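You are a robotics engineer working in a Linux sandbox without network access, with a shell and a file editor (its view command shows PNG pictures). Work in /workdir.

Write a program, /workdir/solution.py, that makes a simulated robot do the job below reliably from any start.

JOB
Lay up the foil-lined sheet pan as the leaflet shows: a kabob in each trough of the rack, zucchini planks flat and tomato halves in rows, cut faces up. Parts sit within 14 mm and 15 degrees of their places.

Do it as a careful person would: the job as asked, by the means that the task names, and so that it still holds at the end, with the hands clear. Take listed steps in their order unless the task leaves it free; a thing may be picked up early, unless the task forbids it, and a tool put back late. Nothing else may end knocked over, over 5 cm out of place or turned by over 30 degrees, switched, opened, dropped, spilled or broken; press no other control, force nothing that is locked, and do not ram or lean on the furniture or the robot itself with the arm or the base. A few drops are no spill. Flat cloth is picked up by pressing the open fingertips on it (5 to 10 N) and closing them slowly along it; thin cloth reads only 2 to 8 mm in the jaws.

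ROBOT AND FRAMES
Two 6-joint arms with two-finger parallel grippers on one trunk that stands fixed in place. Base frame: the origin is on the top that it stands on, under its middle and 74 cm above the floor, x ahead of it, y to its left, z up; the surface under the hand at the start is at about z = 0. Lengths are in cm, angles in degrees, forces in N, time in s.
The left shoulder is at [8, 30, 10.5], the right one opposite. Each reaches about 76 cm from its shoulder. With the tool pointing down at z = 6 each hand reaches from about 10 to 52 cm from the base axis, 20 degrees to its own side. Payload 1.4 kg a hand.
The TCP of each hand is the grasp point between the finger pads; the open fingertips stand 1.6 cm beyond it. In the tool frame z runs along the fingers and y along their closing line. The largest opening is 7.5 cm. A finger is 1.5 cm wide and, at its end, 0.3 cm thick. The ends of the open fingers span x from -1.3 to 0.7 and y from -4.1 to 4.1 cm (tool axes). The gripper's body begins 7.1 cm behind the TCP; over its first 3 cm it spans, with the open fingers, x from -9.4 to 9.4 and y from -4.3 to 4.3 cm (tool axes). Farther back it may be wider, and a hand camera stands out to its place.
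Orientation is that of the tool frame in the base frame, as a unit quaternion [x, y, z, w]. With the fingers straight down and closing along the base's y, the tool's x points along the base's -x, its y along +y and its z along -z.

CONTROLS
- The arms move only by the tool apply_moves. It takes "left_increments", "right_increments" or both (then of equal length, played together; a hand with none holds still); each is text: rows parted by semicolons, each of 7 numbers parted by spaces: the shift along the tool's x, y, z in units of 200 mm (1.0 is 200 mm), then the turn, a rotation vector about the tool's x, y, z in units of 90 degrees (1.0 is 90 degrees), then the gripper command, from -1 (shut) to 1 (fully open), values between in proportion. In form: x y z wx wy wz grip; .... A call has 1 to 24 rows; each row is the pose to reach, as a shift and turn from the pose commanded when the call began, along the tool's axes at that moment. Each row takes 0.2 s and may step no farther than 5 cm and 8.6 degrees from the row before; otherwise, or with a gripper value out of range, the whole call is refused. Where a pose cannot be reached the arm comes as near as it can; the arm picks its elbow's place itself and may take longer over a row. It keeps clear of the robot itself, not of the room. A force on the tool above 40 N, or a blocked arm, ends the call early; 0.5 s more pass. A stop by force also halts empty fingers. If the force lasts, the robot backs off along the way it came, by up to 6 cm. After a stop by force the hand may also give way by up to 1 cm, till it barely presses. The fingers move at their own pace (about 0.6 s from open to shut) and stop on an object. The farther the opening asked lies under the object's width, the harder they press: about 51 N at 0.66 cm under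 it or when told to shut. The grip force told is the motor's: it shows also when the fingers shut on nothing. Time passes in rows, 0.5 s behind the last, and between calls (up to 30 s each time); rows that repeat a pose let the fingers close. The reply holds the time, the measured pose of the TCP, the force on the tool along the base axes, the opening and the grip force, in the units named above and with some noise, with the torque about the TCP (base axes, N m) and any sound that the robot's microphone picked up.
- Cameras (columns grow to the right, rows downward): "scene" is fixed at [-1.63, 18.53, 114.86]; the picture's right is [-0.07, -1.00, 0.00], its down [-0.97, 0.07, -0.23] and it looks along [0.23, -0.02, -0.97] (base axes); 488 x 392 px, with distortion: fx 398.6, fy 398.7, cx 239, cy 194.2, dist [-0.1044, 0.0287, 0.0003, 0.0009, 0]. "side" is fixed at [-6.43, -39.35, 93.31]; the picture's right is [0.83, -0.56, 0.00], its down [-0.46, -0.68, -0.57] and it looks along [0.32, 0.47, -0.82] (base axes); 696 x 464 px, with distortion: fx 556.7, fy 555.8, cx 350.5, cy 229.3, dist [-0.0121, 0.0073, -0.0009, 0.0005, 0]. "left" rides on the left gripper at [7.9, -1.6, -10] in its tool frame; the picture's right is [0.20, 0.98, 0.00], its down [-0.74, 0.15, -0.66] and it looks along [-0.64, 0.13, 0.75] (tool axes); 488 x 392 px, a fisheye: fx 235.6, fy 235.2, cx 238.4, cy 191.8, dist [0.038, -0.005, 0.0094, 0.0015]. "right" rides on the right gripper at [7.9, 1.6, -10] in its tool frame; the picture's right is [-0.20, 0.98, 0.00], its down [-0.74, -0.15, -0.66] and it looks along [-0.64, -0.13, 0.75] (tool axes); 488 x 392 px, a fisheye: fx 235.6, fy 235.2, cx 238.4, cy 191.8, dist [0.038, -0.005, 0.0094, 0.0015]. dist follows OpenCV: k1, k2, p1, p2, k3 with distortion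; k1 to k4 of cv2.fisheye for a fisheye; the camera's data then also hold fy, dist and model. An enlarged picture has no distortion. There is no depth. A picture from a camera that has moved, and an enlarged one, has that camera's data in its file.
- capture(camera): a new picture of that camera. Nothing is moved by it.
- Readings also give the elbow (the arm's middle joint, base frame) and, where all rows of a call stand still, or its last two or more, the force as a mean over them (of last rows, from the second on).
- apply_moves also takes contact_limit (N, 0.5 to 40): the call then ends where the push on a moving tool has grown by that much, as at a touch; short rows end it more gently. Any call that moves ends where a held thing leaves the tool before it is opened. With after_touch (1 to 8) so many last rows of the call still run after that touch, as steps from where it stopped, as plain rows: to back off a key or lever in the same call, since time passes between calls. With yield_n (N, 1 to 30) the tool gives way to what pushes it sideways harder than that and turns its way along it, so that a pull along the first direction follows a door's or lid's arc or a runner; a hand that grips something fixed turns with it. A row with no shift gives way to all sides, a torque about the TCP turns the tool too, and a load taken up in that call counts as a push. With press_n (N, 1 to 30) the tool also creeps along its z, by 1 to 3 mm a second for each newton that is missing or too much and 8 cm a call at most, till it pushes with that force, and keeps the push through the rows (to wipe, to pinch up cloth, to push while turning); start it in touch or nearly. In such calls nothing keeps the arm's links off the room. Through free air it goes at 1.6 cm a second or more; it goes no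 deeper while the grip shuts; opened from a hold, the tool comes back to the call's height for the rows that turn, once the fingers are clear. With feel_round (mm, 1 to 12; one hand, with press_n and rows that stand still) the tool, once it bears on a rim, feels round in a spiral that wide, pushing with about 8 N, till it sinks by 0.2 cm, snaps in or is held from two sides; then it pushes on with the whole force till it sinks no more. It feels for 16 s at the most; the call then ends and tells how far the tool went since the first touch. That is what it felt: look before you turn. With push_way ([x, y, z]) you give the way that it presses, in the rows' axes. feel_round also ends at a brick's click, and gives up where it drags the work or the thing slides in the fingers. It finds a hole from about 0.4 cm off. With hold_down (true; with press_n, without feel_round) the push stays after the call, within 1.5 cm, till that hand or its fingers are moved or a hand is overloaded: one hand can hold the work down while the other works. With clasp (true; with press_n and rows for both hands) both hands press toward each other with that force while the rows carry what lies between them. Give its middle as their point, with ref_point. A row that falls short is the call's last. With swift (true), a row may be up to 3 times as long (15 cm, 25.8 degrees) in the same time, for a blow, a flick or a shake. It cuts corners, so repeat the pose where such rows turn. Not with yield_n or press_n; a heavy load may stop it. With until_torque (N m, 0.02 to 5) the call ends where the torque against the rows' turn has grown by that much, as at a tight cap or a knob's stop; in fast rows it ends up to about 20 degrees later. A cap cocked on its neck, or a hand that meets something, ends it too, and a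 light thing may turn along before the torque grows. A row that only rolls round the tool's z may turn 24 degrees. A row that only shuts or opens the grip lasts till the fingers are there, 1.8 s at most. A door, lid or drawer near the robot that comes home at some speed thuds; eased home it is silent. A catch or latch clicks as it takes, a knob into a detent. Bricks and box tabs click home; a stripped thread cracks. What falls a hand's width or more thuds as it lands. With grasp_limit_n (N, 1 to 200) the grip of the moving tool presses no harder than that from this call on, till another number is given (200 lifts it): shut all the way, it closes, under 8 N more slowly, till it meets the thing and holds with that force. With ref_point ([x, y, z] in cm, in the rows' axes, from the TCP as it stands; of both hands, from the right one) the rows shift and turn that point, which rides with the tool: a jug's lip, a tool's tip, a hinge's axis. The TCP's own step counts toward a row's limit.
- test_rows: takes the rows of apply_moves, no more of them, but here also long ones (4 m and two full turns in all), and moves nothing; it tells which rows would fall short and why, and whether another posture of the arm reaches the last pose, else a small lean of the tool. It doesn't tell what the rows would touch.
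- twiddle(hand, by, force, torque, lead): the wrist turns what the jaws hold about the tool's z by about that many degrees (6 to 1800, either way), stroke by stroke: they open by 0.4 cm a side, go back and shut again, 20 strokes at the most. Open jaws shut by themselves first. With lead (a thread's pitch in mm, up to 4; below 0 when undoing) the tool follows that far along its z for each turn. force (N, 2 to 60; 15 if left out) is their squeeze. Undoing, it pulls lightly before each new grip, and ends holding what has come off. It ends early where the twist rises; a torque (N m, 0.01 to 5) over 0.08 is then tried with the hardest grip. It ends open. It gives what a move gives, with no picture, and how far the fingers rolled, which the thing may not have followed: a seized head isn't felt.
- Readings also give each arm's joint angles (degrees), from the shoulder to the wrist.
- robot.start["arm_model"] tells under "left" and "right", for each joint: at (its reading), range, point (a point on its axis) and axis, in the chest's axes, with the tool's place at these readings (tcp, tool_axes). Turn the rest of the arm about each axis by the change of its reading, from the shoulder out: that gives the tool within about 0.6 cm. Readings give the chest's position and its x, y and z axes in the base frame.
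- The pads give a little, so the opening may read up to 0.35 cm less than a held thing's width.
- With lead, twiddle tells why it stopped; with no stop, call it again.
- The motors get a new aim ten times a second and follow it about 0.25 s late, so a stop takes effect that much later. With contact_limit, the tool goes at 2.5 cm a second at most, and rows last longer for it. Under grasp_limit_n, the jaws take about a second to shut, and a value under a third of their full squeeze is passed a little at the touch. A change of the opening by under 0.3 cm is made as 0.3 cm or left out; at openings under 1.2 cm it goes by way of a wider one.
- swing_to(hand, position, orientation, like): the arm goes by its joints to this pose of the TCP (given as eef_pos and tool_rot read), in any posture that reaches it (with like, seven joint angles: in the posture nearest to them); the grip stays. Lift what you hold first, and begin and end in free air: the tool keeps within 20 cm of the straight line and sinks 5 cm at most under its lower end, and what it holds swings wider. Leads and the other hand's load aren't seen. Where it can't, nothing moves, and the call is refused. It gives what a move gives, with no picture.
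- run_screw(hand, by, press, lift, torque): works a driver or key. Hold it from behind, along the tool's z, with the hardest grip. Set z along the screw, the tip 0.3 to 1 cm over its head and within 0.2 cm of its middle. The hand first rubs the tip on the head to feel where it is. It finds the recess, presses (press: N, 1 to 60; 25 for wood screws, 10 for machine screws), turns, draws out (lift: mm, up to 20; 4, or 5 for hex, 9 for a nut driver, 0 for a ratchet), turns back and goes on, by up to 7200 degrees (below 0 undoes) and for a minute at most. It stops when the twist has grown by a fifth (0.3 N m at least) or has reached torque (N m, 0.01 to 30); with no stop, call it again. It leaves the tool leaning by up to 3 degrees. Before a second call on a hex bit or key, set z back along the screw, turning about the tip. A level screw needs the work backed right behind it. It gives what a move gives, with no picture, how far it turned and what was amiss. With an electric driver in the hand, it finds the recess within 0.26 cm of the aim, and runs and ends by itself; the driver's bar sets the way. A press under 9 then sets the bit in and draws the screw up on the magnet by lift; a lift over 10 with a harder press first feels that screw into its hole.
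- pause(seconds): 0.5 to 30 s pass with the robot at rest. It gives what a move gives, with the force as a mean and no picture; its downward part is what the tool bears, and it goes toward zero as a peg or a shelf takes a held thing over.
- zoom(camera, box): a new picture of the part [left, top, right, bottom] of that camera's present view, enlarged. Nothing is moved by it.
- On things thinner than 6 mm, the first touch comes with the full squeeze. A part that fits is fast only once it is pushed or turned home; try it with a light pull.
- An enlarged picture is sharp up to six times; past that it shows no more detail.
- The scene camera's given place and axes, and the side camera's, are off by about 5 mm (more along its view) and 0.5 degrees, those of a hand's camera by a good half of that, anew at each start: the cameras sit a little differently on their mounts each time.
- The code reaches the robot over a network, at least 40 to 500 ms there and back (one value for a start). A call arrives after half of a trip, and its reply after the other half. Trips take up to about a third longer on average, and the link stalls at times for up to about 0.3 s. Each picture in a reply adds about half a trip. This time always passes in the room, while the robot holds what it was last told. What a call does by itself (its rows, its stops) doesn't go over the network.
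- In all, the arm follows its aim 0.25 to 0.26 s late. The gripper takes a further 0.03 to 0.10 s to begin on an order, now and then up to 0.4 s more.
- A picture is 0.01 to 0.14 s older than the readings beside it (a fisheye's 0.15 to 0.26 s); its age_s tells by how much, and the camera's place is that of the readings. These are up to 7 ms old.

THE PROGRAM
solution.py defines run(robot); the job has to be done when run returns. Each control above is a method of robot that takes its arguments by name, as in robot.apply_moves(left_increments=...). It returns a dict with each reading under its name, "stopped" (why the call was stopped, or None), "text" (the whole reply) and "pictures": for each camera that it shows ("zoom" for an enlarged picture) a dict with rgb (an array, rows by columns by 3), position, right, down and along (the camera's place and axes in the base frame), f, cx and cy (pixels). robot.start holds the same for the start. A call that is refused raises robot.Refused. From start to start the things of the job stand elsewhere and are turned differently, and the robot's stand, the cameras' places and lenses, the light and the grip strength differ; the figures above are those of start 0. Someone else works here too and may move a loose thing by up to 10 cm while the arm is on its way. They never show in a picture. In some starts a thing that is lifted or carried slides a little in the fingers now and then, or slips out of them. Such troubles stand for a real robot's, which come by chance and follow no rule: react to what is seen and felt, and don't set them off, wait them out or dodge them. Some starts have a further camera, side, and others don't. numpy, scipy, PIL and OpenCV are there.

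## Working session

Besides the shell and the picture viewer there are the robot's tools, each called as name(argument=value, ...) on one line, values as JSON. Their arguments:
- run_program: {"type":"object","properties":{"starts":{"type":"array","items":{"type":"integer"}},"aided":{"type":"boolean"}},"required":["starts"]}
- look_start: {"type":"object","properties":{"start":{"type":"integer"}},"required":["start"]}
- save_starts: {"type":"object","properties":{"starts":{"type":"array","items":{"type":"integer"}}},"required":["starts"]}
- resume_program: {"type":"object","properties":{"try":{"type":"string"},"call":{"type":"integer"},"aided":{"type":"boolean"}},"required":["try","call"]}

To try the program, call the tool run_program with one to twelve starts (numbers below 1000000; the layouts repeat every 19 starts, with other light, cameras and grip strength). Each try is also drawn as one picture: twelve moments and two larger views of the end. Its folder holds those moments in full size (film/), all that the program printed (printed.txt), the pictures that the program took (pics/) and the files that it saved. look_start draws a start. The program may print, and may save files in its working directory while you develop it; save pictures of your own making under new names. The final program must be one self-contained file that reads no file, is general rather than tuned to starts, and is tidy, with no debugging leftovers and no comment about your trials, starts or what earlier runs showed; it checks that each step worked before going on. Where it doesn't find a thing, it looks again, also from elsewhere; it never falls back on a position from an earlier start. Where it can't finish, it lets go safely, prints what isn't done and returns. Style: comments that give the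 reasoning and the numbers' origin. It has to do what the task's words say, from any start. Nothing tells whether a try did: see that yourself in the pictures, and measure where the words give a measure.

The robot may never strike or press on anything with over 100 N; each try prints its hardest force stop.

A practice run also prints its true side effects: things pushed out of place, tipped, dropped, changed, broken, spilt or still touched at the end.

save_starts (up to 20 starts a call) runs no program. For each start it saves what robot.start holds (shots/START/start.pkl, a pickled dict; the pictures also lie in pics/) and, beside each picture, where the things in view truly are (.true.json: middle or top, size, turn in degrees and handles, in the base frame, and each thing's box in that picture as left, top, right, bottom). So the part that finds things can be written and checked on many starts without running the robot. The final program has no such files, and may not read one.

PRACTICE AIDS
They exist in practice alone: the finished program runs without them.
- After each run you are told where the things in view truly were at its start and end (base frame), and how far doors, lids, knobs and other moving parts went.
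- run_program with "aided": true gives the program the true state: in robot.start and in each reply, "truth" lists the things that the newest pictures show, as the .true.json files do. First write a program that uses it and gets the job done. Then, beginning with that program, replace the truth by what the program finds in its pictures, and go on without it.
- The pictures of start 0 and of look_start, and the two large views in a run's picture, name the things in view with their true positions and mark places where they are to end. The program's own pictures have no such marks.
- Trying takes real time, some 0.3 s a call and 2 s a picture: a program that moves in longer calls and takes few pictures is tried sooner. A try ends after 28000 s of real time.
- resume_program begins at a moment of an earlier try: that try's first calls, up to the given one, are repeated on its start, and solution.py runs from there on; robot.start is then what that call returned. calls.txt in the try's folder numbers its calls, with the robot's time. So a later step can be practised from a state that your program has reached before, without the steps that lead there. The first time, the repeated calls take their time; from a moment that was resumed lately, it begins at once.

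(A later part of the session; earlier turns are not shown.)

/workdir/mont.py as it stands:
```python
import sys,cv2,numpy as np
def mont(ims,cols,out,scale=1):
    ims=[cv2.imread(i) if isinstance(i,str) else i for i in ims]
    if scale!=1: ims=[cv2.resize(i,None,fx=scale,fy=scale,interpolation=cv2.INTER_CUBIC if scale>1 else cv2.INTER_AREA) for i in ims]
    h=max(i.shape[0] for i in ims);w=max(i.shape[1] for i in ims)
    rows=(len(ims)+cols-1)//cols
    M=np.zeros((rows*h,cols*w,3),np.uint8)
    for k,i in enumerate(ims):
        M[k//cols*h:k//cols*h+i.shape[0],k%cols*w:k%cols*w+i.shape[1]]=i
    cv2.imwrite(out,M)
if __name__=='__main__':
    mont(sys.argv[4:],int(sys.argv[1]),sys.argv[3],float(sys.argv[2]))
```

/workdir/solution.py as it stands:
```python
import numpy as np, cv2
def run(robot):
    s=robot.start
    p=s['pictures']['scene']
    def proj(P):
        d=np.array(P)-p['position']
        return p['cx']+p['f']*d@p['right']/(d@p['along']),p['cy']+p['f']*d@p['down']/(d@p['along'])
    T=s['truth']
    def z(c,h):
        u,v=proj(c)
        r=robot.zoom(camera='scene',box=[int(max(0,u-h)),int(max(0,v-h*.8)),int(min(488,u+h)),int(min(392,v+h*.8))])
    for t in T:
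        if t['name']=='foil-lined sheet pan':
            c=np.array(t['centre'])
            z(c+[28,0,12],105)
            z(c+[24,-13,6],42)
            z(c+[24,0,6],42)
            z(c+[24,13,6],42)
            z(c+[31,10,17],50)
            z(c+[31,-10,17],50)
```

View /workdir/v/leaf_003_start8.png

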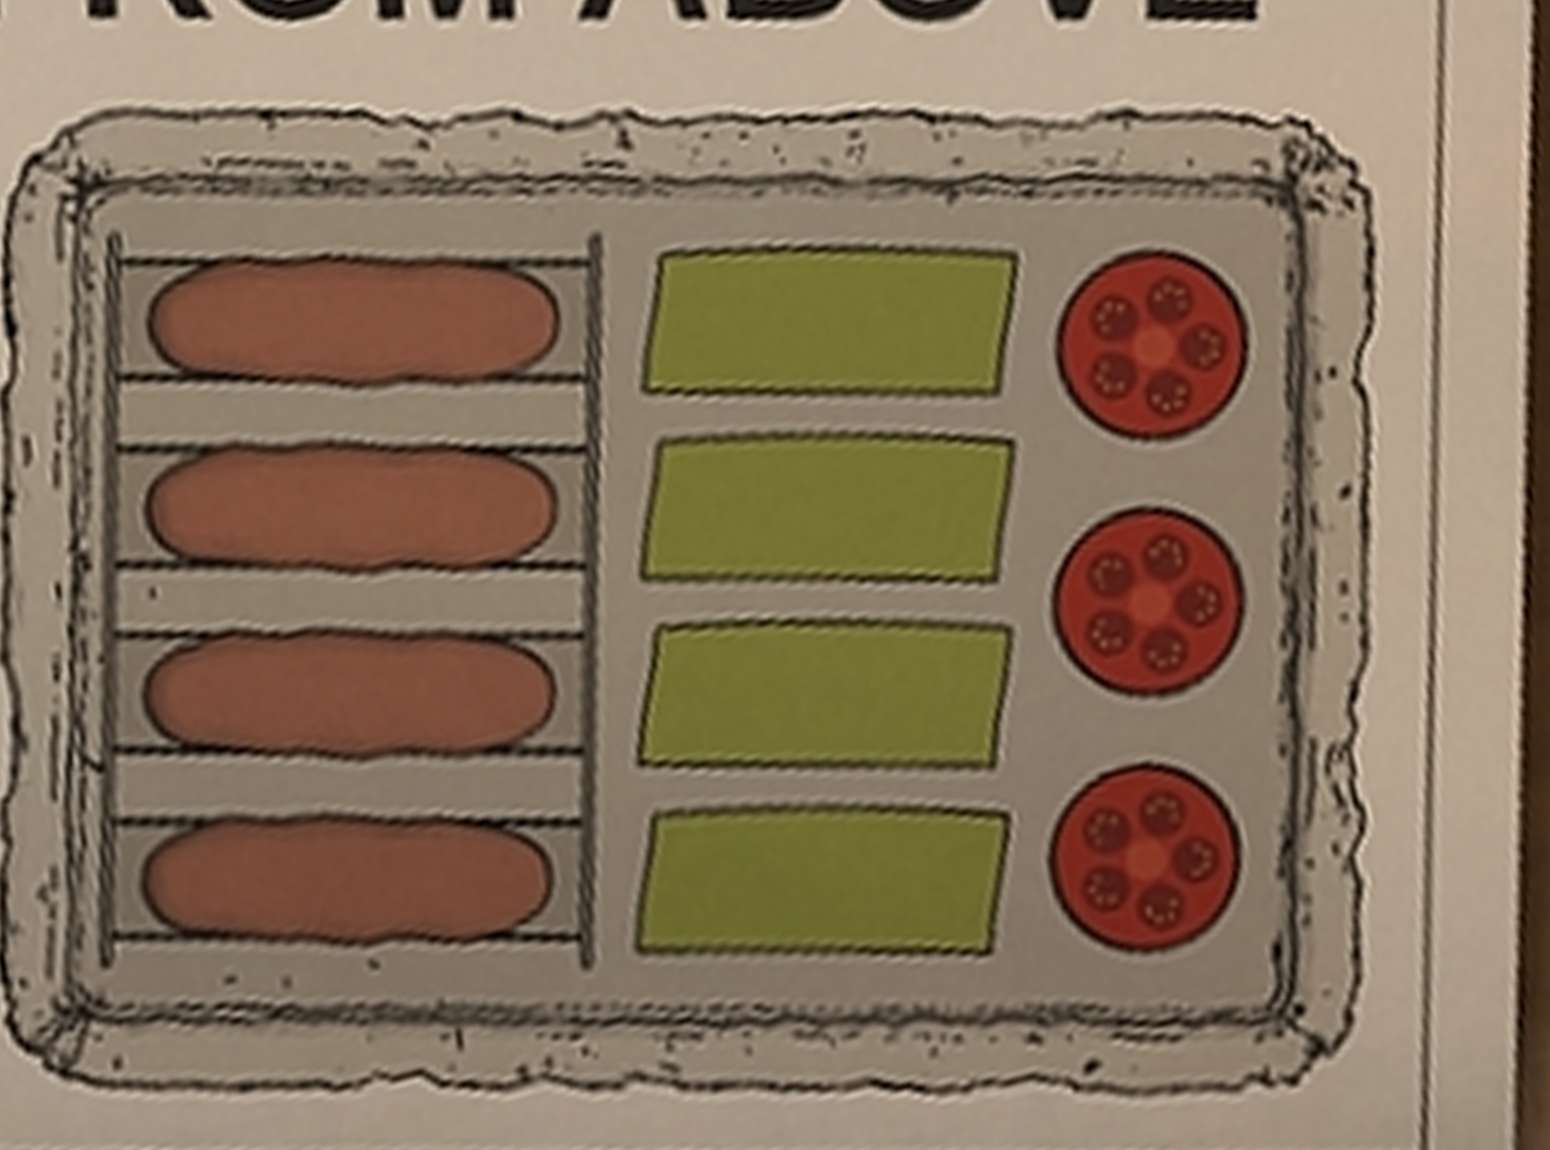

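View /workdir/runs/003_start8/film.png

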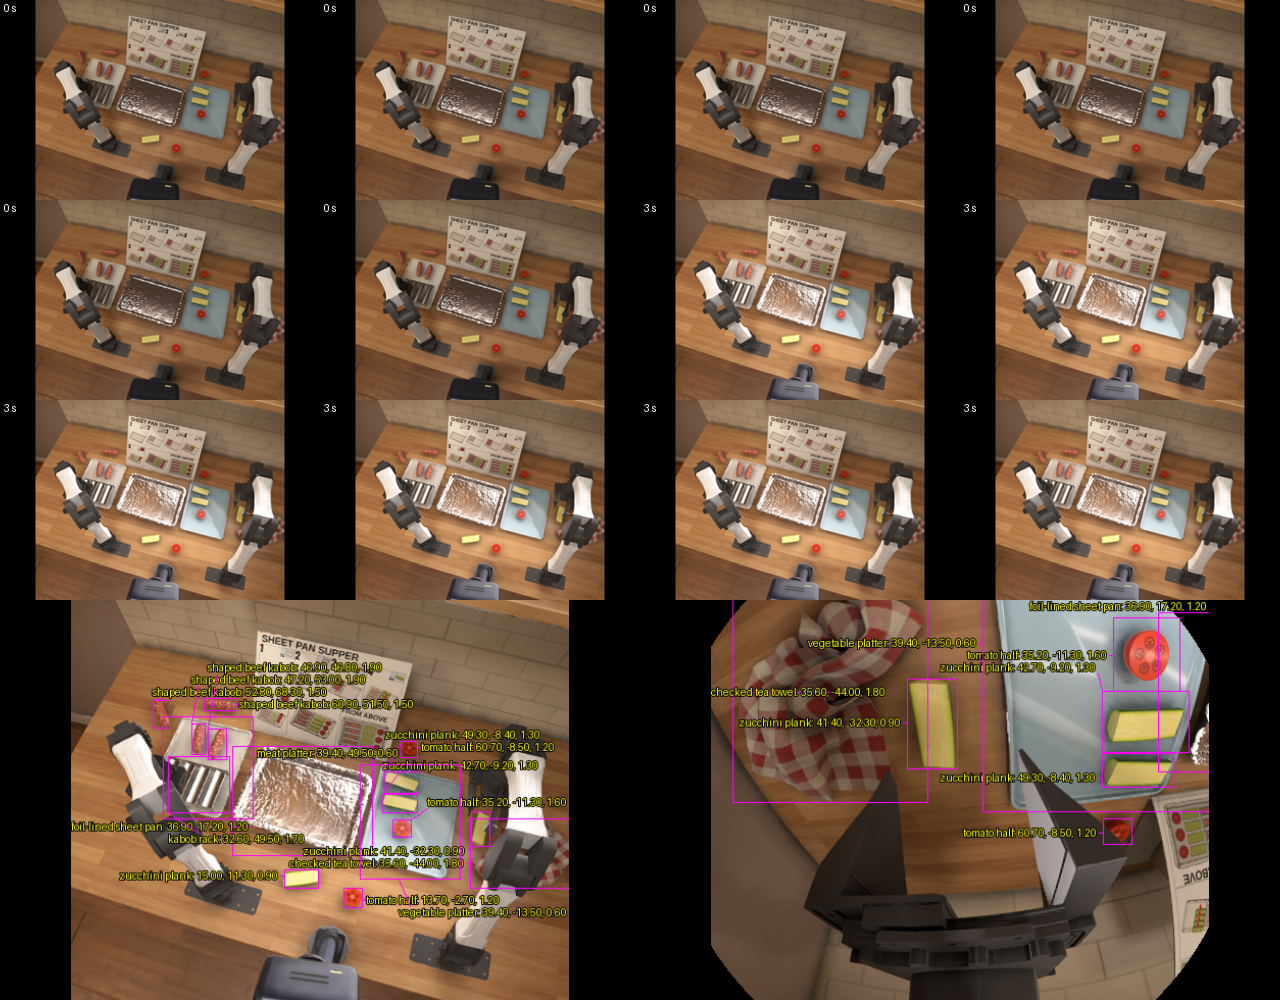

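```bash
cd /workdir
cat > kin.py <<'E'
import numpy as np, cv2
from scipy.spatial.transform import Rotation as Rot
def rv(v): return Rot.from_rotvec(np.asarray(v,float)).as_matrix()
def Rz(a): return rv([0,0,np.radians(a)])
def Rx(a): return rv([np.radians(a),0,0])
def Ry(a): return rv([0,np.radians(a),0])
def vec(R): return Rot.from_matrix(R).as_rotvec()
DOWN=np.diag([-1.,1,-1])
def tool(yaw,tilt=0,lean=0):
    # tilt>0: fingers point forward (away from camera side)
    return Rz(yaw)@Ry(-tilt)@Rx(lean)@DOWN
L1,L2,L3,L4,OFF=26.4,25.22,7.39,16.65,4.39
def ik(side,p,R):
    s=1 if side=='left' else -1
    W=p-L4*R[:,2]-OFF*R[:,0]-[6,30*s,10.5]
    az=np.arctan2(W[1],W[0]); A=rv([0,0,-az])@R
    z=A[:,2]; pitch=np.arctan2(z[0],z[2])%(2*np.pi)
    side_=np.arcsin(np.clip(z[1],-1,1))
    r=np.hypot(W[0],W[1])-2-L3*np.sin(pitch); h=W[2]-L3*np.cos(pitch)
    d=np.hypot(r,h); c=(d*d-L1*L1-L2*L2)/(2*L1*L2)
    if abs(c)>1: return None
    e=np.arccos(c); q2=np.arctan2(r,h)-np.arctan2(L2*np.sin(e),L1+L2*np.cos(e))
    q3=e+np.radians(13.77); q4=pitch-q2-q3
    x0=np.array([np.cos(pitch),0,-np.sin(pitch)])
    roll=np.arctan2(np.cross(A[:,0],x0)@z,x0@A[:,0])
    return np.degrees([az,q2,q3,q4,side_,roll])
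def reach(side,p,R):
    q=ik(side,np.array(p,float),R)
    return q is not None and 25<q[2]<170 and abs(q[3])<86 and abs(q[4])<80 and abs(q[5])<115
class Arm:
    def __init__(s,robot,side):
        s.r=robot;s.side=side;s.last=robot.start
        s.p,s.R=s.read(); s.g=1.
    def read(s):
        return np.array(s.last[s.side+'_eef_pos']),Rot.from_quat(s.last[s.side+'_tool_rot']).as_matrix()
    def go(s,p,R,g=None,step=3.5,ang=7,hold=1,**kw):
        p=np.array(p,float); g=s.g if g is None else g
        w=vec(s.R.T@R); n=max(1,int(np.ceil(max(np.linalg.norm(p-s.p)/step,np.degrees(np.linalg.norm(w))/ang))))
        P=[(s.p+(p-s.p)*k/n,s.R@rv(w*k/n)) for k in range(1,n+1)]+[(p,R)]*hold
        while P:
            C,P=P[:20],P[20:]
            rows=';'.join(' '.join('%.5f'%x for x in [*(s.R.T@(a-s.p)/20),*(vec(s.R.T@b)/(np.pi/2)),g]) for a,b in C)
            s.last=s.r.apply_moves(**{s.side+'_increments':rows},**kw)
            s.p,s.R=C[-1]
            if s.last['stopped']: print('STOP',s.last['stopped']); break
        s.g=g
        return s.last
    def swing(s,p,R):
        s.last=s.r.swing_to(hand=s.side,position=[float(x) for x in p],orientation=[float(x) for x in Rot.from_matrix(R).as_quat()])
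        s.p,s.R=np.array(p,float),R
        return s.last
E
cat > e1.py <<'E'
import pickle,time
def run(robot):
    L=Arm(robot,'left');Rr=Arm(robot,'right')
    log=[]
    T=robot.start['truth']
    pan=np.array([t['centre'] for t in T if 'pan' in t['name']][0])
    rack=np.array([t['centre'] for t in T if 'rack' in t['name']][0])
    t0=time.time()
    r=L.go([L.p[0],L.p[1],14],tool(0)); print(r['text'],list(r.get('pictures',{})),time.time()-t0)
    r=L.swing([12,58,14],tool(80)); print(r['text'])
    r=Rr.swing([12,-58,14],tool(-80)); print(r['text'])
    sc=robot.capture(camera='scene'); log.append(('scene',sc))
    for y in (0,130,261):
        for x in (0,162,325):
            log.append(('zoom',robot.zoom(camera='scene',box=[x,y,x+163,y+131])))
    def look(a,p,R):
        if not reach(a.side,p,R): print('unreachable',p); return
        r=a.go(p,R,hold=2)
        c=robot.capture(camera=a.side)
        a.last=c
        pp,RR=a.read()
        print(a.side,np.round(p,1),'err',np.round(pp-p,2),np.round(np.degrees(vec(RR@R.T)),2),np.round(ik(a.side,pp,RR),1),c[a.side+'_joint angles'],c[a.side+'_wrist_force'],time.time()-t0)
        log.append((a.side,c))
    for d,R in (([0,0,12],tool(0)),([0,0,8],tool(0)),([0,0,5],tool(0)),([0,0,8],tool(45)),([0,0,8],tool(90)),([-6,0,8],tool(0,30)),([0,-6,8],tool(90,30)),([0,0,8],tool(-45)),([14,0,8],tool(0)),([14,0,8],tool(0,25)),([24,0,8],tool(0,35))):
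        look(L,rack+d,R)
    for d,R in (([0,8,10],tool(-90)),([7,8,7],tool(-90)),([-7,8,7],tool(-90)),([0,-4,7],tool(-90,20))):
        look(L,pan+d,R)
    L.swing([12,58,14],tool(80))
    Rr.swing([36,-30,12],tool(0))
    for p,R in (([36,-22,12],tool(0)),([36,-22,7],tool(0)),([36,-22,7],tool(45)),([36,-18,7],tool(90)),([45,-18,7],tool(90)),([28,-18,7],tool(90)),([28,-18,7],tool(90,30)),([55,-20,8],tool(10,30)),([40,-20,8],tool(-60)),([20,-10,8],tool(50))):
        look(Rr,np.array(p,float),R)
    for d,R in (([0,-4,10],tool(90,25)),([7,-4,7],tool(90,35)),([-7,-4,7],tool(90,20)),([0,-12,7],tool(90))):
        look(Rr,pan+d,R)
    pickle.dump(log,open('log.pkl','wb'))
E
cat kin.py e1.py > solution.py
```

```text
(no output)
```

run_program(starts=[14], aided=true)

```text
start 14: the program crashed; ended at 10 s after 15 calls; force stops 0; side effects: none; picture: runs/005_start14/film.png
truly, at the start (base frame, cm): foil-lined sheet pan middle [37.6, 8.1, 1.2], turned 6.0 degrees; kabob rack middle [31.6, 39.2, 1.7], turned 1.0 degrees; shaped beef kabob middle [41.4, 62.8, 1.5], turned -58.0 degrees; zucchini plank middle [13.5, 1.7, 0.9], turned -101.0 degrees; shaped beef kabob middle [45.3, 42.1, 1.9], turned -1.0 degrees; zucchini plank middle [36.1, -18.4, 1.3], turned -93.0 degrees; shaped beef kabob middle [46.0, 36.7, 1.9], turned 3.0 degrees; zucchini plank middle [42.7, -19.2, 1.3], turned -88.0 degrees; shaped beef kabob middle [63.1, 39.7, 1.5], turned -120.0 degrees; zucchini plank middle [49.3, -18.4, 1.3], turned -95.0 degrees; tomato half middle [30.9, -29.5, 1.6], turned -90.0 degrees; tomato half middle [62.9, -20.8, 1.2], turned 15.0 degrees; tomato half middle [59.9, -36.0, 1.2], turned 34.0 degrees; vegetable platter middle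 [39.4, -23.5, 0.6], turned -90.0 degrees; meat platter middle [38.4, 39.3, 0.6], turned -89.0 degrees; checked tea towel middle [35.6, -54.0, 1.8], its own corners [[32.6, -46.0, 0.1], [26.8, -51.8, 1.8], [42.5, -64.5, 0.1], [49.5, -49.7, 0.1]], 33% lying open
truly, at the end (base frame, cm): foil-lined sheet pan middle [37.6, 8.1, 1.2], turned 6.0 degrees; kabob rack middle [31.6, 39.2, 1.7], turned 1.0 degrees; shaped beef kabob middle [41.4, 62.8, 1.5], turned -58.0 degrees; zucchini plank middle [13.5, 1.7, 0.9], turned -101.0 degrees; shaped beef kabob middle [45.3, 42.1, 1.9], turned -1.0 degrees; zucchini plank middle [36.1, -18.4, 1.3], turned -93.0 degrees; shaped beef kabob middle [46.0, 36.7, 1.9], turned 3.0 degrees; zucchini plank middle [42.7, -19.2, 1.3], turned -88.0 degrees; shaped beef kabob middle [63.1, 39.7, 1.5], turned -120.0 degrees; zucchini plank middle [49.3, -18.4, 1.3], turned -95.0 degrees; tomato half middle [30.9, -29.5, 1.6], turned -90.0 degrees; tomato half middle [62.9, -20.8, 1.2], turned 15.0 degrees; tomato half middle [59.9, -36.0, 1.2], turned 34.0 degrees; meat platter middle [38.4, 39.3, 0.6], turned -89.0 degrees; checked tea towel middle [35.6, -54.0, 1.8], its own corners [[32.6, -46.0, 0.1], [26.8, -51.8, 1.8], [42.5, -64.5, 0.1], [49.5, -49.7, 0.1]], 33% lying open
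.3, 29.91, 34.4]
right_eef_pos: [39.71, -29.73, 13.25]
right_tool_rot: [0.001, 1.0, 0.002, 0.0]
right_wrist_force: [-0.1, -0.4, 0.3]
right_torque: [0.02, 0.02, 0.01]
right_grip_width: 7.5
right_gripper_force: 0.0
right_joint angles: [0.3, 24.7, 0.0, 72.7, 82.6, 89.8, 0.4]
right_elbow: [18.99, -29.91, 34.5]
left joints allow a turn about the tool's z of: [120.0, -120.0]
chest position: [0.01, -0.0, 10.5]
chest axes: [[1.0, 0.0, 0.0], [0.0, 1.0, 0.0], [0.0, 0.0, 1.0]] [] 0.7757179737091064
time_s: 2.8
left_eef_pos: [11.97, 58.11, 13.93]
left_tool_rot: [-0.64, 0.768, 0.0, -0.001]
left_wrist_force: [0.6, 0.4, 1.0]
left_torque: [0.0, 0.0, -0.03]
left_grip_width: 7.5
left_gripper_force: 0.1
left_joint angles: [-78.2, 13.1, 0.0, 86.7, 80.3, 90.1, 1.4]
left_elbow: [7.6, 37.79, 36.2]
right_eef_pos: [39.72, -29.71, 13.25]
right_tool_rot: [0.001, 1.0, 0.002, 0.0]
right_wrist_force: [0.0, -0.3, -0.4]
right_torque: [0.02, -0.01, 0.05]
right_grip_width: 7.5
right_gripper_force: 0.1
right_joint angles: [0.3, 24.7, 0.0, 72.7, 82.6, 89.8, 0.4]
right_elbow: [18.99, -29.91, 34.5]
chest position: [0.01, -0.0, 10.5]
chest axes: [[1.0, 0.0002, 0.0], [-0.0002, 1.0, 0.0], [0.0, 0.0, 1.0]]
time_s: 4.5
left_eef_pos: [11.99, 58.1, 13.94]
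left_tool_rot: [-0.64, 0.768, 0.001, -0.002]
left_wrist_force: [-0.3, 0.5, 0.7]
left_torque: [0.02, 0.02, 0.0]
left_grip_width: 7.5
left_gripper_force: 0.0
left_joint angles: [-78.1, 13.1, 0.0, 86.7, 80.3, 90.2, 1.5]
left_elbow: [7.6, 37.79, 36.2]
right_eef_pos: [12.05, -58.19, 13.92]
right_tool_rot: [0.643, 0.765, -0.003, 0.001]
right_wrist_force: [0.8, -1.3, 0.0]
right_torque: [0.02, -0.03, 0.0]
right_grip_width: 7.5
right_gripper_force: 0.1
right_joint angles: [-78.1, 13.0, 0.0, 86.8, 79.9, 90.2, 2.0]
right_elbow: [7.6, -37.8, 36.22]
chest position: [0.01, -0.0, 10.5]
chest axes: [[1.0, -0.0002, 0.0], [0.0002, 1.0, 0.0], [0.0, 0.0, 1.0]]
Traceback (most recent call last):
  File "solution.py", line 76, in run
    look(L,rack+d,R)
    ~~~~^^^^^^^^^^^^
  File "solution.py", line 72, in look
    pp,RR=a.read()
          ~~~~~~^^
  File "solution.py", line 35, in read
    return np.array(s.last[s.side+'_eef_pos']),Rot.from_quat(s.last[s.side+'_tool_rot']).as_matrix()
                    ~~~~~~^^^^^^^^^^^^^^^^^^^
KeyError: 'left_eef_pos'
```

```bash
cd /workdir; sed -i "s/        a.last=c$/        c={**r,**c}; print(list(c)) if len(log)<11 else 0/" e1.py; cat kin.py e1.py > solution.py
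```

```text
(no output)
```

run_program(starts=[14,2,6], aided=true)

```text
start 14: the program ran to its end; ended at 89 s after 74 calls; force stops 0; side effects: none; picture: runs/006_start14/film.png
truly, at the start (base frame, cm): foil-lined sheet pan middle [37.6, 8.1, 1.2], turned 6.0 degrees; kabob rack middle [31.6, 39.2, 1.7], turned 1.0 degrees; shaped beef kabob middle [41.4, 62.8, 1.5], turned -58.0 degrees; zucchini plank middle [13.5, 1.7, 0.9], turned -101.0 degrees; shaped beef kabob middle [45.3, 42.1, 1.9], turned -1.0 degrees; zucchini plank middle [36.1, -18.4, 1.3], turned -93.0 degrees; shaped beef kabob middle [46.0, 36.7, 1.9], turned 3.0 degrees; zucchini plank middle [42.7, -19.2, 1.3], turned -88.0 degrees; shaped beef kabob middle [63.1, 39.7, 1.5], turned -120.0 degrees; zucchini plank middle [49.3, -18.4, 1.3], turned -95.0 degrees; tomato half middle [30.9, -29.5, 1.6], turned -90.0 degrees; tomato half middle [62.9, -20.8, 1.2], turned 15.0 degrees; tomato half middle [59.9, -36.0, 1.2], turned 34.0 degrees; vegetable platter middle [39.4, -23.5, 0.6], turned -90.0 degrees; meat platter middle [38.4, 39.3, 0.6], turned -89.0 degrees; checked tea towel middle [35.6, -54.0, 1.8], its own corners [[32.6, -46.0, 0.1], [26.8, -51.8, 1.8], [42.5, -64.5, 0.1], [49.5, -49.7, 0.1]], 33% lying open
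truly, at the end (base frame, cm): foil-lined sheet pan middle [37.6, 8.1, 1.2], turned 6.0 degrees; kabob rack middle [31.6, 39.2, 1.7], turned 1.0 degrees; shaped beef kabob middle [41.4, 62.8, 1.5], turned -58.0 degrees; zucchini plank middle [13.5, 1.7, 0.9], turned -101.0 degrees; shaped beef kabob middle [45.3, 42.1, 1.9], turned -1.0 degrees; zucchini plank middle [36.1, -18.4, 1.3], turned -93.0 degrees; shaped beef kabob middle [46.0, 36.7, 1.9], turned 3.0 degrees; zucchini plank middle [42.7, -19.2, 1.3], turned -88.0 degrees; shaped beef kabob middle [63.1, 39.7, 1.5], turned -120.0 degrees; zucchini plank middle [49.3, -18.4, 1.3], turned -95.0 degrees; tomato half middle [30.9, -29.5, 1.6], turned -90.0 degrees; tomato half middle [62.9, -20.8, 1.2], turned 15.0 degrees; tomato half middle [59.9, -36.0, 1.2], turned 34.0 degrees; vegetable platter middle [39.4, -23.5, 0.6], turned -90.0 degrees; leaflet middle [64.9, 8.0, 13.3], turned -90.0 degrees; meat platter middle [38.4, 39.3, 0.6], turned -89.0 degrees
 [ 36. -22.  12.] err [ 0.03  0.04 -0.06] [ 0.46 -0.23  0.11] [ 13.   17.6  85.4  76.7   0.4 -12.9] [13.0, 17.7, 0.0, 85.3, 76.7, 89.7, 12.9] [-0.4, -0.4, 0.1] 53.88743042945862
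right [ 36. -22.   7.] err [-0.19 -0.04  0.04] [0.34 0.11 0.  ] [ 12.9  18.3  95.7  66.    0.4 -12.9] [12.9, 18.4, 0.0, 95.6, 66.1, 89.7, 12.9] [-0.2, -0.5, 1.0] 55.513028383255005
right [ 36. -22.   7.] err [-0.07  0.01 -0.03] [ 0.11  0.04 -0.33] [18.5 17.8 96.5 65.7  0.1 26.2] [18.5, 17.9, 0.0, 96.5, 65.7, 89.9, -26.2] [1.1, 0.6, 0.3] 57.84556341171265
right [ 36. -18.   7.] err [ 0.01  0.02 -0.11] [-0.16  0.32 -0.4 ] [28.6 16.8 98.1 65.5  0.  61. ] [28.6, 16.8, 0.0, 98.1, 65.4, 89.9, -61.0] [0.6, 0.5, 0.5] 60.67792344093323
right [ 45. -18.   7.] err [ 0.   -0.07 -0.12] [ 0.08  0.08 -0.4 ] [22.6 35.  71.5 73.5  0.1 66.9] [22.7, 34.9, 0.0, 71.6, 73.4, 89.9, -66.9] [-0.7, 0.1, -0.1] 62.6671929359436
right [ 28. -18.   7.] err [-0.01  0.09 -0.06] [0.   0.32 0.32] [ 36.8   2.3 115.   63.    0.2  53.6] [36.8, 2.3, 0.0, 115.0, 63.0, 89.8, -53.5] [1.1, 0.6, 0.2] 64.84088921546936
right [ 28. -18.   7.] err [-0.03 -0.12 -0.04] [-0.41  0.3  -0.17] [ 18.7 -10.1 126.7  53.2  27.9  68.5] [18.7, -10.2, 0.0, 126.8, 53.1, 62.0, -68.5] [0.7, 0.4, 0.3] 67.16030406951904
right [ 55. -20.   8.] err [ 0.06 -0.08  0.27] [ 0.06 -0.16  0.47] [11.5 33.5 73.1 43.2 -0.5 -0.9] [11.5, 33.5, 0.0, 73.1, 43.2, 90.5, 0.9] [-1.6, -0.4, -0.2] 70.26758599281311
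right [ 40. -20.   8.] err [ 0.26 -0.16 -0.06] [-0.06 -0.1   0.51] [  9.5  22.   88.5  69.3  -0.1 -68.9] [9.4, 22.0, 0.0, 88.6, 69.3, 90.1, 68.9] [1.2, 0.3, 0.6] 73.55161380767822
right [ 20. -10.   8.] err [-0.05 -0.08  0.07] [ 0.06  0.15 -0.31] [ 54.1   4.2 110.4  65.5   0.2  -4.4] [54.1, 4.1, 0.0, 110.5, 65.4, 89.8, 4.4] [0.0, 0.4, -0.5] 77.24967360496521
right [37.6  4.1 11.2] err [ 0.03 -0.21  0.01] [-0.17 -0.04 -0.59] [44.4 34.1 63.2 64.6 17.3 42.3] [44.4, 34.1, 0.0, 63.2, 64.5, 72.8, -42.3] [-2.9, -1.4, 0.0] 80.11425828933716
right [44.6  4.1  8.2] err [ 0.02 -0.29 -0.04] [-0.2   0.33 -0.24] [35.8 42.2 58.9 56.8 27.7 48.4] [35.8, 42.2, 0.0, 59.1, 56.7, 62.3, -48.3] [-0.4, -0.2, 0.1] 82.04911994934082
right [30.6  4.1  8.2] err [ 0.18  0.32 -0.05] [ 0.52 -0.06  0.32] [52.8 26.4 81.4 55.6 12.3 35.7] [52.9, 26.4, 0.0, 81.3, 55.6, 77.9, -35.6] [2.9, 1.2, 0.2] 84.08228969573975
right [37.6 -3.9  8.2] err [ 0.2   0.24 -0.12] [ 0.24 -0.08 -0.08] [44.  39.9 60.6 79.2  0.1 45.9] [44.0, 40.0, 0.0, 60.7, 79.2, 89.9, -45.9] [-0.6, -0.3, -1.2] 86.24112606048584

start 2: the program ran to its end; ended at 104 s after 74 calls; force stops 0; side effects: none; picture: runs/006_start2/film.png
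truly, at the start (base frame, cm): foil-lined sheet pan middle [35.3, 8.7, 1.2], turned -6.0 degrees; kabob rack middle [24.4, 39.6, 1.8], turned -22.0 degrees; shaped beef kabob middle [40.6, 59.0, 1.5], turned 118.0 degrees; zucchini plank middle [19.4, -15.9, 0.9], turned 38.0 degrees; shaped beef kabob middle [68.8, 40.6, 1.5], turned -89.0 degrees; zucchini plank middle [31.5, -14.0, 1.3], turned 2.0 degrees; shaped beef kabob middle [47.3, 42.7, 1.9], turned 124.0 degrees; zucchini plank middle [41.7, -17.7, 1.3], turned -89.0 degrees; shaped beef kabob middle [60.0, 34.3, 1.5], turned -22.0 degrees; zucchini plank middle [48.3, -17.0, 1.3], turned -96.0 degrees; tomato half middle [29.7, -27.9, 1.6], turned -91.0 degrees; tomato half middle [66.3, -26.8, 1.2], turned -56.0 degrees; tomato half middle [51.9, -39.1, 1.2], turned -70.0 degrees; vegetable platter middle [38.3, -21.9, 0.6], turned -91.0 degrees; meat platter middle [39.4, 39.5, 0.6], turned -90.0 degrees; checked tea towel middle [35.6, -54.0, 1.8], its own corners [[32.6, -46.0, 0.1], [26.8, -51.8, 1.8], [42.5, -64.5, 0.1], [49.5, -49.7, 0.1]], 33% lying open
truly, at the end (base frame, cm): foil-lined sheet pan middle [35.3, 8.7, 1.2], turned -6.0 degrees; kabob rack middle [24.4, 39.6, 1.8], turned -22.0 degrees; shaped beef kabob middle [40.6, 59.0, 1.5], turned 118.0 degrees; zucchini plank middle [19.4, -15.9, 0.9], turned 38.0 degrees; shaped beef kabob middle [68.8, 40.6, 1.5], turned -89.0 degrees; zucchini plank middle [31.5, -14.0, 1.3], turned 2.0 degrees; shaped beef kabob middle [47.3, 42.7, 1.9], turned 124.0 degrees; zucchini plank middle [41.7, -17.7, 1.3], turned -89.0 degrees; shaped beef kabob middle [60.0, 34.3, 1.5], turned -22.0 degrees; zucchini plank middle [48.3, -17.0,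 1.3], turned -96.0 degrees; tomato half middle [29.7, -27.9, 1.6], turned -91.0 degrees; tomato half middle [66.3, -26.8, 1.2], turned -56.0 degrees; tomato half middle [51.9, -39.1, 1.2], turned -70.0 degrees; vegetable platter middle [38.3, -21.9, 0.6], turned -91.0 degrees; leaflet middle [64.5, 4.6, 13.3], turned -91.0 degrees; meat platter middle [39.4, 39.5, 0.6], turned -90.0 degrees
ight [ 36. -22.  12.] err [0.12 0.11 0.07] [ 0.57 -0.34  0.34] [ 13.   17.7  84.9  76.9   0.5 -12.7] [13.1, 17.8, 0.0, 84.8, 77.0, 89.6, 12.7] [-1.7, -0.5, 0.1] 61.3915114402771
right [ 36. -22.   7.] err [0.12 0.13 0.23] [0.34 0.   0.34] [ 13.1  18.9  94.4  66.6   0.3 -12.8] [13.0, 18.9, 0.0, 94.5, 66.5, 89.6, 12.8] [-0.1, -0.6, 0.3] 63.45337247848511
right [ 36. -22.   7.] err [-0.1   0.06  0.06] [ 0.17  0.19 -0.44] [18.5 17.9 96.2 66.   0.2 26. ] [18.6, 17.9, 0.0, 96.2, 66.0, 89.8, -26.0] [-1.3, -0.4, -0.2] 66.62928795814514
right [ 36. -18.   7.] err [ 0.02 -0.1  -0.12] [ 0.16  0.16 -0.32] [28.4 16.4 98.5 65.1  0.2 61.3] [28.3, 16.4, 0.0, 98.6, 65.1, 89.7, -61.4] [-0.4, -0.3, -0.1] 69.51018500328064
right [ 45. -18.   7.] err [-0.01 -0.01  0.29] [ 0.16 -0.16 -0.32] [22.7 34.7 71.1 74.   0.1 66.9] [22.7, 34.7, 0.0, 71.0, 74.1, 89.8, -66.9] [-0.2, -0.4, -0.3] 71.924880027771
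right [ 28. -18.   7.] err [-0.03  0.35  0.15] [0.16 0.32 0.4 ] [ 37.1   2.4 114.4  63.4   0.3  53.3] [37.1, 2.3, 0.0, 114.5, 63.3, 89.7, -53.3] [0.9, 1.5, 0.0] 74.4354898929596
right [ 28. -18.   7.] err [-0.12  0.03  0.02] [-0.34  0.06 -0.23] [ 19.2 -10.5 126.9  52.9  27.8  67.9] [19.2, -10.6, 0.0, 127.0, 52.8, 62.1, -67.9] [0.6, 0.1, -0.5] 77.27837467193604
right [ 55. -20.   8.] err [-0.17 -0.12  0.16] [-0.1  -0.51  0.3 ] [11.6 32.7 74.8 42.1 -0.8 -1.1] [11.6, 32.8, 0.0, 74.7, 42.2, 90.8, 1.0] [-1.1, -0.3, 0.0] 80.89738988876343
right [ 40. -20.   8.] err [-0.07 -0.08  0.03] [-0.37 -0.18  0.51] [  9.8  21.3  89.3  69.3  -0.4 -69.3] [9.8, 21.3, 0.0, 89.3, 69.3, 90.3, 69.3] [-0.5, -0.4, -1.3] 84.75456023216248
right [ 20. -10.   8.] err [-0.03 -0.01 -0.04] [ 0.11  0.3  -0.46] [ 54.    4.4 110.4  65.3   0.3  -4.5] [54.0, 4.4, 0.0, 110.4, 65.2, 89.7, 4.5] [0.0, 0.0, 0.0] 88.78463649749756
right [35.3  4.7 11.2] err [ 0.21 -0.14  0.32] [ 0.08 -0.52 -0.28] [47.  30.7 68.  62.  16.4 40. ] [47.0, 30.6, 0.0, 68.2, 61.8, 73.6, -40.1] [-1.2, -0.6, 0.5] 91.81876969337463
right [42.3  4.7  8.2] err [-0.05  0.05  0.29] [-0.28 -0.11 -0.72] [38.6 37.5 66.3 52.4 26.1 45.1] [38.6, 37.4, 0.0, 66.5, 52.3, 63.9, -45.1] [-1.3, -0.8, -0.1] 94.30698013305664
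right [28.3  4.7  8.2] err [0.35 0.22 0.1 ] [ 0.12 -0.14  0.31] [55.8 24.6 83.7 54.8 11.1 32.8] [55.8, 24.6, 0.0, 83.7, 54.8, 78.8, -32.9] [1.4, 0.4, 0.6] 96.55324721336365
right [35.3 -3.3  8.2] err [ 0.09 -0.01  0.07] [ 0.24 -0.08 -0.4 ] [46.5 35.9 66.9 77.   0.1 43.1] [46.5, 35.9, 0.0, 66.8, 77.0, 89.9, -43.0] [-1.0, -0.7, 0.8] 98.83295941352844

start 6: the program ran to its end; ended at 103 s after 69 calls; force stops 0; side effects: none; picture: runs/006_start6/film.png
truly, at the start (base frame, cm): foil-lined sheet pan middle [38.1, -2.0, 1.2], turned 3.0 degrees; kabob rack middle [32.6, 29.5, 1.7], turned 0.0 degrees; shaped beef kabob middle [61.6, 33.5, 1.5], turned 79.0 degrees; zucchini plank middle [29.5, -29.2, 1.3], turned -86.0 degrees; shaped beef kabob middle [36.6, 46.1, 1.5], turned 13.0 degrees; zucchini plank middle [36.1, -28.4, 1.3], turned -93.0 degrees; shaped beef kabob middle [19.7, 11.6, 1.5], turned 115.0 degrees; zucchini plank middle [15.5, -20.9, 0.9], turned -26.0 degrees; shaped beef kabob middle [45.1, 23.1, 2.0], turned -82.0 degrees; zucchini plank middle [49.3, -28.4, 1.3], turned -95.0 degrees; tomato half middle [30.9, -39.5, 1.6], turned -90.0 degrees; tomato half middle [45.6, -37.3, 1.6], turned 89.0 degrees; tomato half middle [59.3, -38.4, 1.2], turned 167.0 degrees; meat platter middle [39.4, 29.5, 0.6], turned -90.0 degrees; vegetable platter middle [39.4, -33.5, 0.6], turned -90.0 degrees; checked tea towel middle [35.6, -64.0, 1.8], its own corners [[32.6, -56.0, 0.1], [26.8, -61.8, 1.8], [42.5, -74.5, 0.1], [49.5, -59.7, 0.1]], 33% lying open
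truly, at the end (base frame, cm): foil-lined sheet pan middle [38.1, -2.0, 1.2], turned 3.0 degrees; kabob rack middle [32.6, 29.5, 1.7], turned 0.0 degrees; shaped beef kabob middle [61.6, 33.5, 1.5], turned 79.0 degrees; zucchini plank middle [29.5, -29.2, 1.3], turned -86.0 degrees; shaped beef kabob middle [36.6, 46.1, 1.5], turned 13.0 degrees; zucchini plank middle [36.1, -28.4, 1.3], turned -93.0 degrees; shaped beef kabob middle [19.7, 11.6, 1.5], turned 115.0 degrees; zucchini plank middle [15.5, -20.9, 0.9], turned -26.0 degrees; shaped beef kabob middle [45.1, 23.1, 2.0], turned -82.0 degrees; zucchini plank middle [49.3, -28.4, 1.3], turned -95.0 degrees; tomato half middle [30.9, -39.5, 1.6], turned -90.0 degrees; tomato half middle [45.6, -37.3, 1.6], turned 89.0 degrees; tomato half middle [59.3, -38.4, 1.2], turned 167.0 degrees; vegetable platter middle [39.4, -33.5, 0.6], turned -90.0 degrees; leaflet middle [65.9, -0.3, 13.3], turned -92.0 degrees; meat platter middle [39.4, 29.5, 0.6], turned -90.0 degrees
-22.  12.] err [-0.04 -0.04  0.13] [ 0.46 -0.23  0.23] [ 12.9  17.4  85.2  77.    0.4 -12.7] [12.9, 17.5, 0.0, 85.1, 77.1, 89.6, 12.7] [-1.0, -0.4, 0.4] 55.09263586997986
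right [ 36. -22.   7.] err [-0.11 -0.05  0.15] [0.46 0.11 0.11] [ 12.8  18.5  95.3  66.3   0.5 -12.7] [12.9, 18.5, 0.0, 95.3, 66.2, 89.6, 12.8] [0.0, 0.4, 0.4] 57.22233700752258
right [ 36. -22.   7.] err [-0.09 -0.07 -0.12] [ 0.06  0.15 -0.33] [18.4 17.9 96.7 65.6  0.1 26.3] [18.4, 17.9, 0.0, 96.6, 65.6, 89.9, -26.3] [-0.5, -0.5, -0.4] 60.270024061203
right [ 36. -18.   7.] err [-0.03 -0.07 -0.02] [ 0.08  0.08 -0.16] [28.5 16.3 98.5 65.3  0.1 61.3] [28.6, 16.3, 0.0, 98.5, 65.2, 89.9, -61.2] [-0.3, 0.1, -1.7] 63.12606072425842
right [ 45. -18.   7.] err [-0.01  0.08  0.  ] [ 0.16 -0.16 -0.16] [22.9 34.8 71.6 73.4  0.1 67. ] [22.9, 34.7, 0.0, 71.6, 73.4, 90.0, -66.8] [-2.1, -0.8, -1.0] 65.66886258125305
right [ 28. -18.   7.] err [ 0.19  0.15 -0.09] [-0.08  0.41  0.16] [ 36.6   2.8 114.5  63.    0.2  53.6] [36.6, 2.9, 0.0, 114.5, 63.0, 89.9, -53.6] [1.1, 0.4, 0.6] 68.26792764663696
right [ 28. -18.   7.] err [ 0.   -0.03  0.02] [-0.26  0.18 -0.37] [ 18.9 -10.2 126.7  53.   28.   68.1] [18.9, -10.2, 0.0, 126.7, 53.0, 62.1, -68.1] [0.6, -0.1, 1.0] 71.22296595573425
right [ 55. -20.   8.] err [ 0.09 -0.09  0.14] [-0.03 -0.39  0.44] [11.5 33.4 73.6 42.6 -0.6 -0.9] [11.5, 33.4, 0.0, 73.7, 42.6, 90.6, 0.9] [-3.0, -0.4, 0.2] 74.71658134460449
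right [ 40. -20.   8.] err [ 0.   -0.03 -0.04] [-0.21 -0.14  0.51] [  9.8  21.5  89.2  69.2  -0.2 -69.3] [9.8, 21.5, 0.0, 89.3, 69.1, 90.2, 69.3] [1.6, 0.0, 0.8] 78.50325560569763
right [ 20. -10.   8.] err [-0.09  0.08  0.01] [-0.15  0.31 -0.2 ] [ 54.4   4.7 110.   65.6   0.2  -4.6] [54.3, 4.7, 0.0, 110.0, 65.6, 89.8, 4.5] [0.8, 1.3, 0.4] 83.0231626033783
right [38.1 -6.  11.2] err [ 0.12 -0.04  0.04] [-0.19 -0.12 -0.19] [33.1 20.7 82.7 62.3 20.5 54.2] [33.1, 20.7, 0.0, 82.6, 62.3, 69.6, -54.2] [-1.5, -0.1, 0.2] 85.8866081237793
right [45.1 -6.   8.2] err [ 0.14 -0.32 -0.01] [-0.2   0.22 -0.44] [24.4 31.7 75.4 56.8 31.3 60.6] [24.4, 31.7, 0.0, 75.4, 56.8, 58.7, -60.6] [-2.1, -0.4, -0.3] 88.54973769187927
right [31.1 -6.   8.2] err [0.   0.37 0.07] [0.2  0.23 0.54] [ 42.1  11.5 100.9  54.1  15.1  46.6] [42.1, 11.5, 0.0, 100.9, 54.0, 74.9, -46.6] [0.1, 0.4, 0.4] 91.23777627944946
right [ 38.1 -14.    8.2] err [-0.07  0.23 -0.05] [ 0.41 -0.24 -0.16] [32.7 24.2 85.  70.4  0.2 57.2] [32.7, 24.3, 0.0, 84.9, 70.5, 89.8, -57.2] [-2.0, -2.0, -0.7] 93.80696558952332
```

```bash
cd /workdir; ls runs/006_start14 runs/006_start14/pics | head -30; python3 mont.py 4 1 v/a.png $(ls runs/006_start14/pics/*_left.png | tail -n +2 | head -12); python3 mont.py 4 1 v/b.png $(ls runs/006_start14/pics/*_left.png | tail -n 3) $(ls runs/006_start14/pics/*_right.png | tail -n 13);  python3 mont.py 3 1 v/c.png runs/006_start14/pics/*zoom.png
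```

```text
runs/006_start14:
calls.txt
film
film.png
log.pkl
pics
printed.txt
solution.py

runs/006_start14/pics:
000_left.json
000_left.png
000_right.json
000_right.png
000_scene.json
000_scene.png
000_side.json
000_side.png
004_scene.json
004_scene.png
005_zoom.json
005_zoom.png
006_zoom.json
006_zoom.png
007_zoom.json
007_zoom.png
008_zoom.json
008_zoom.png
009_zoom.json
009_zoom.png
```

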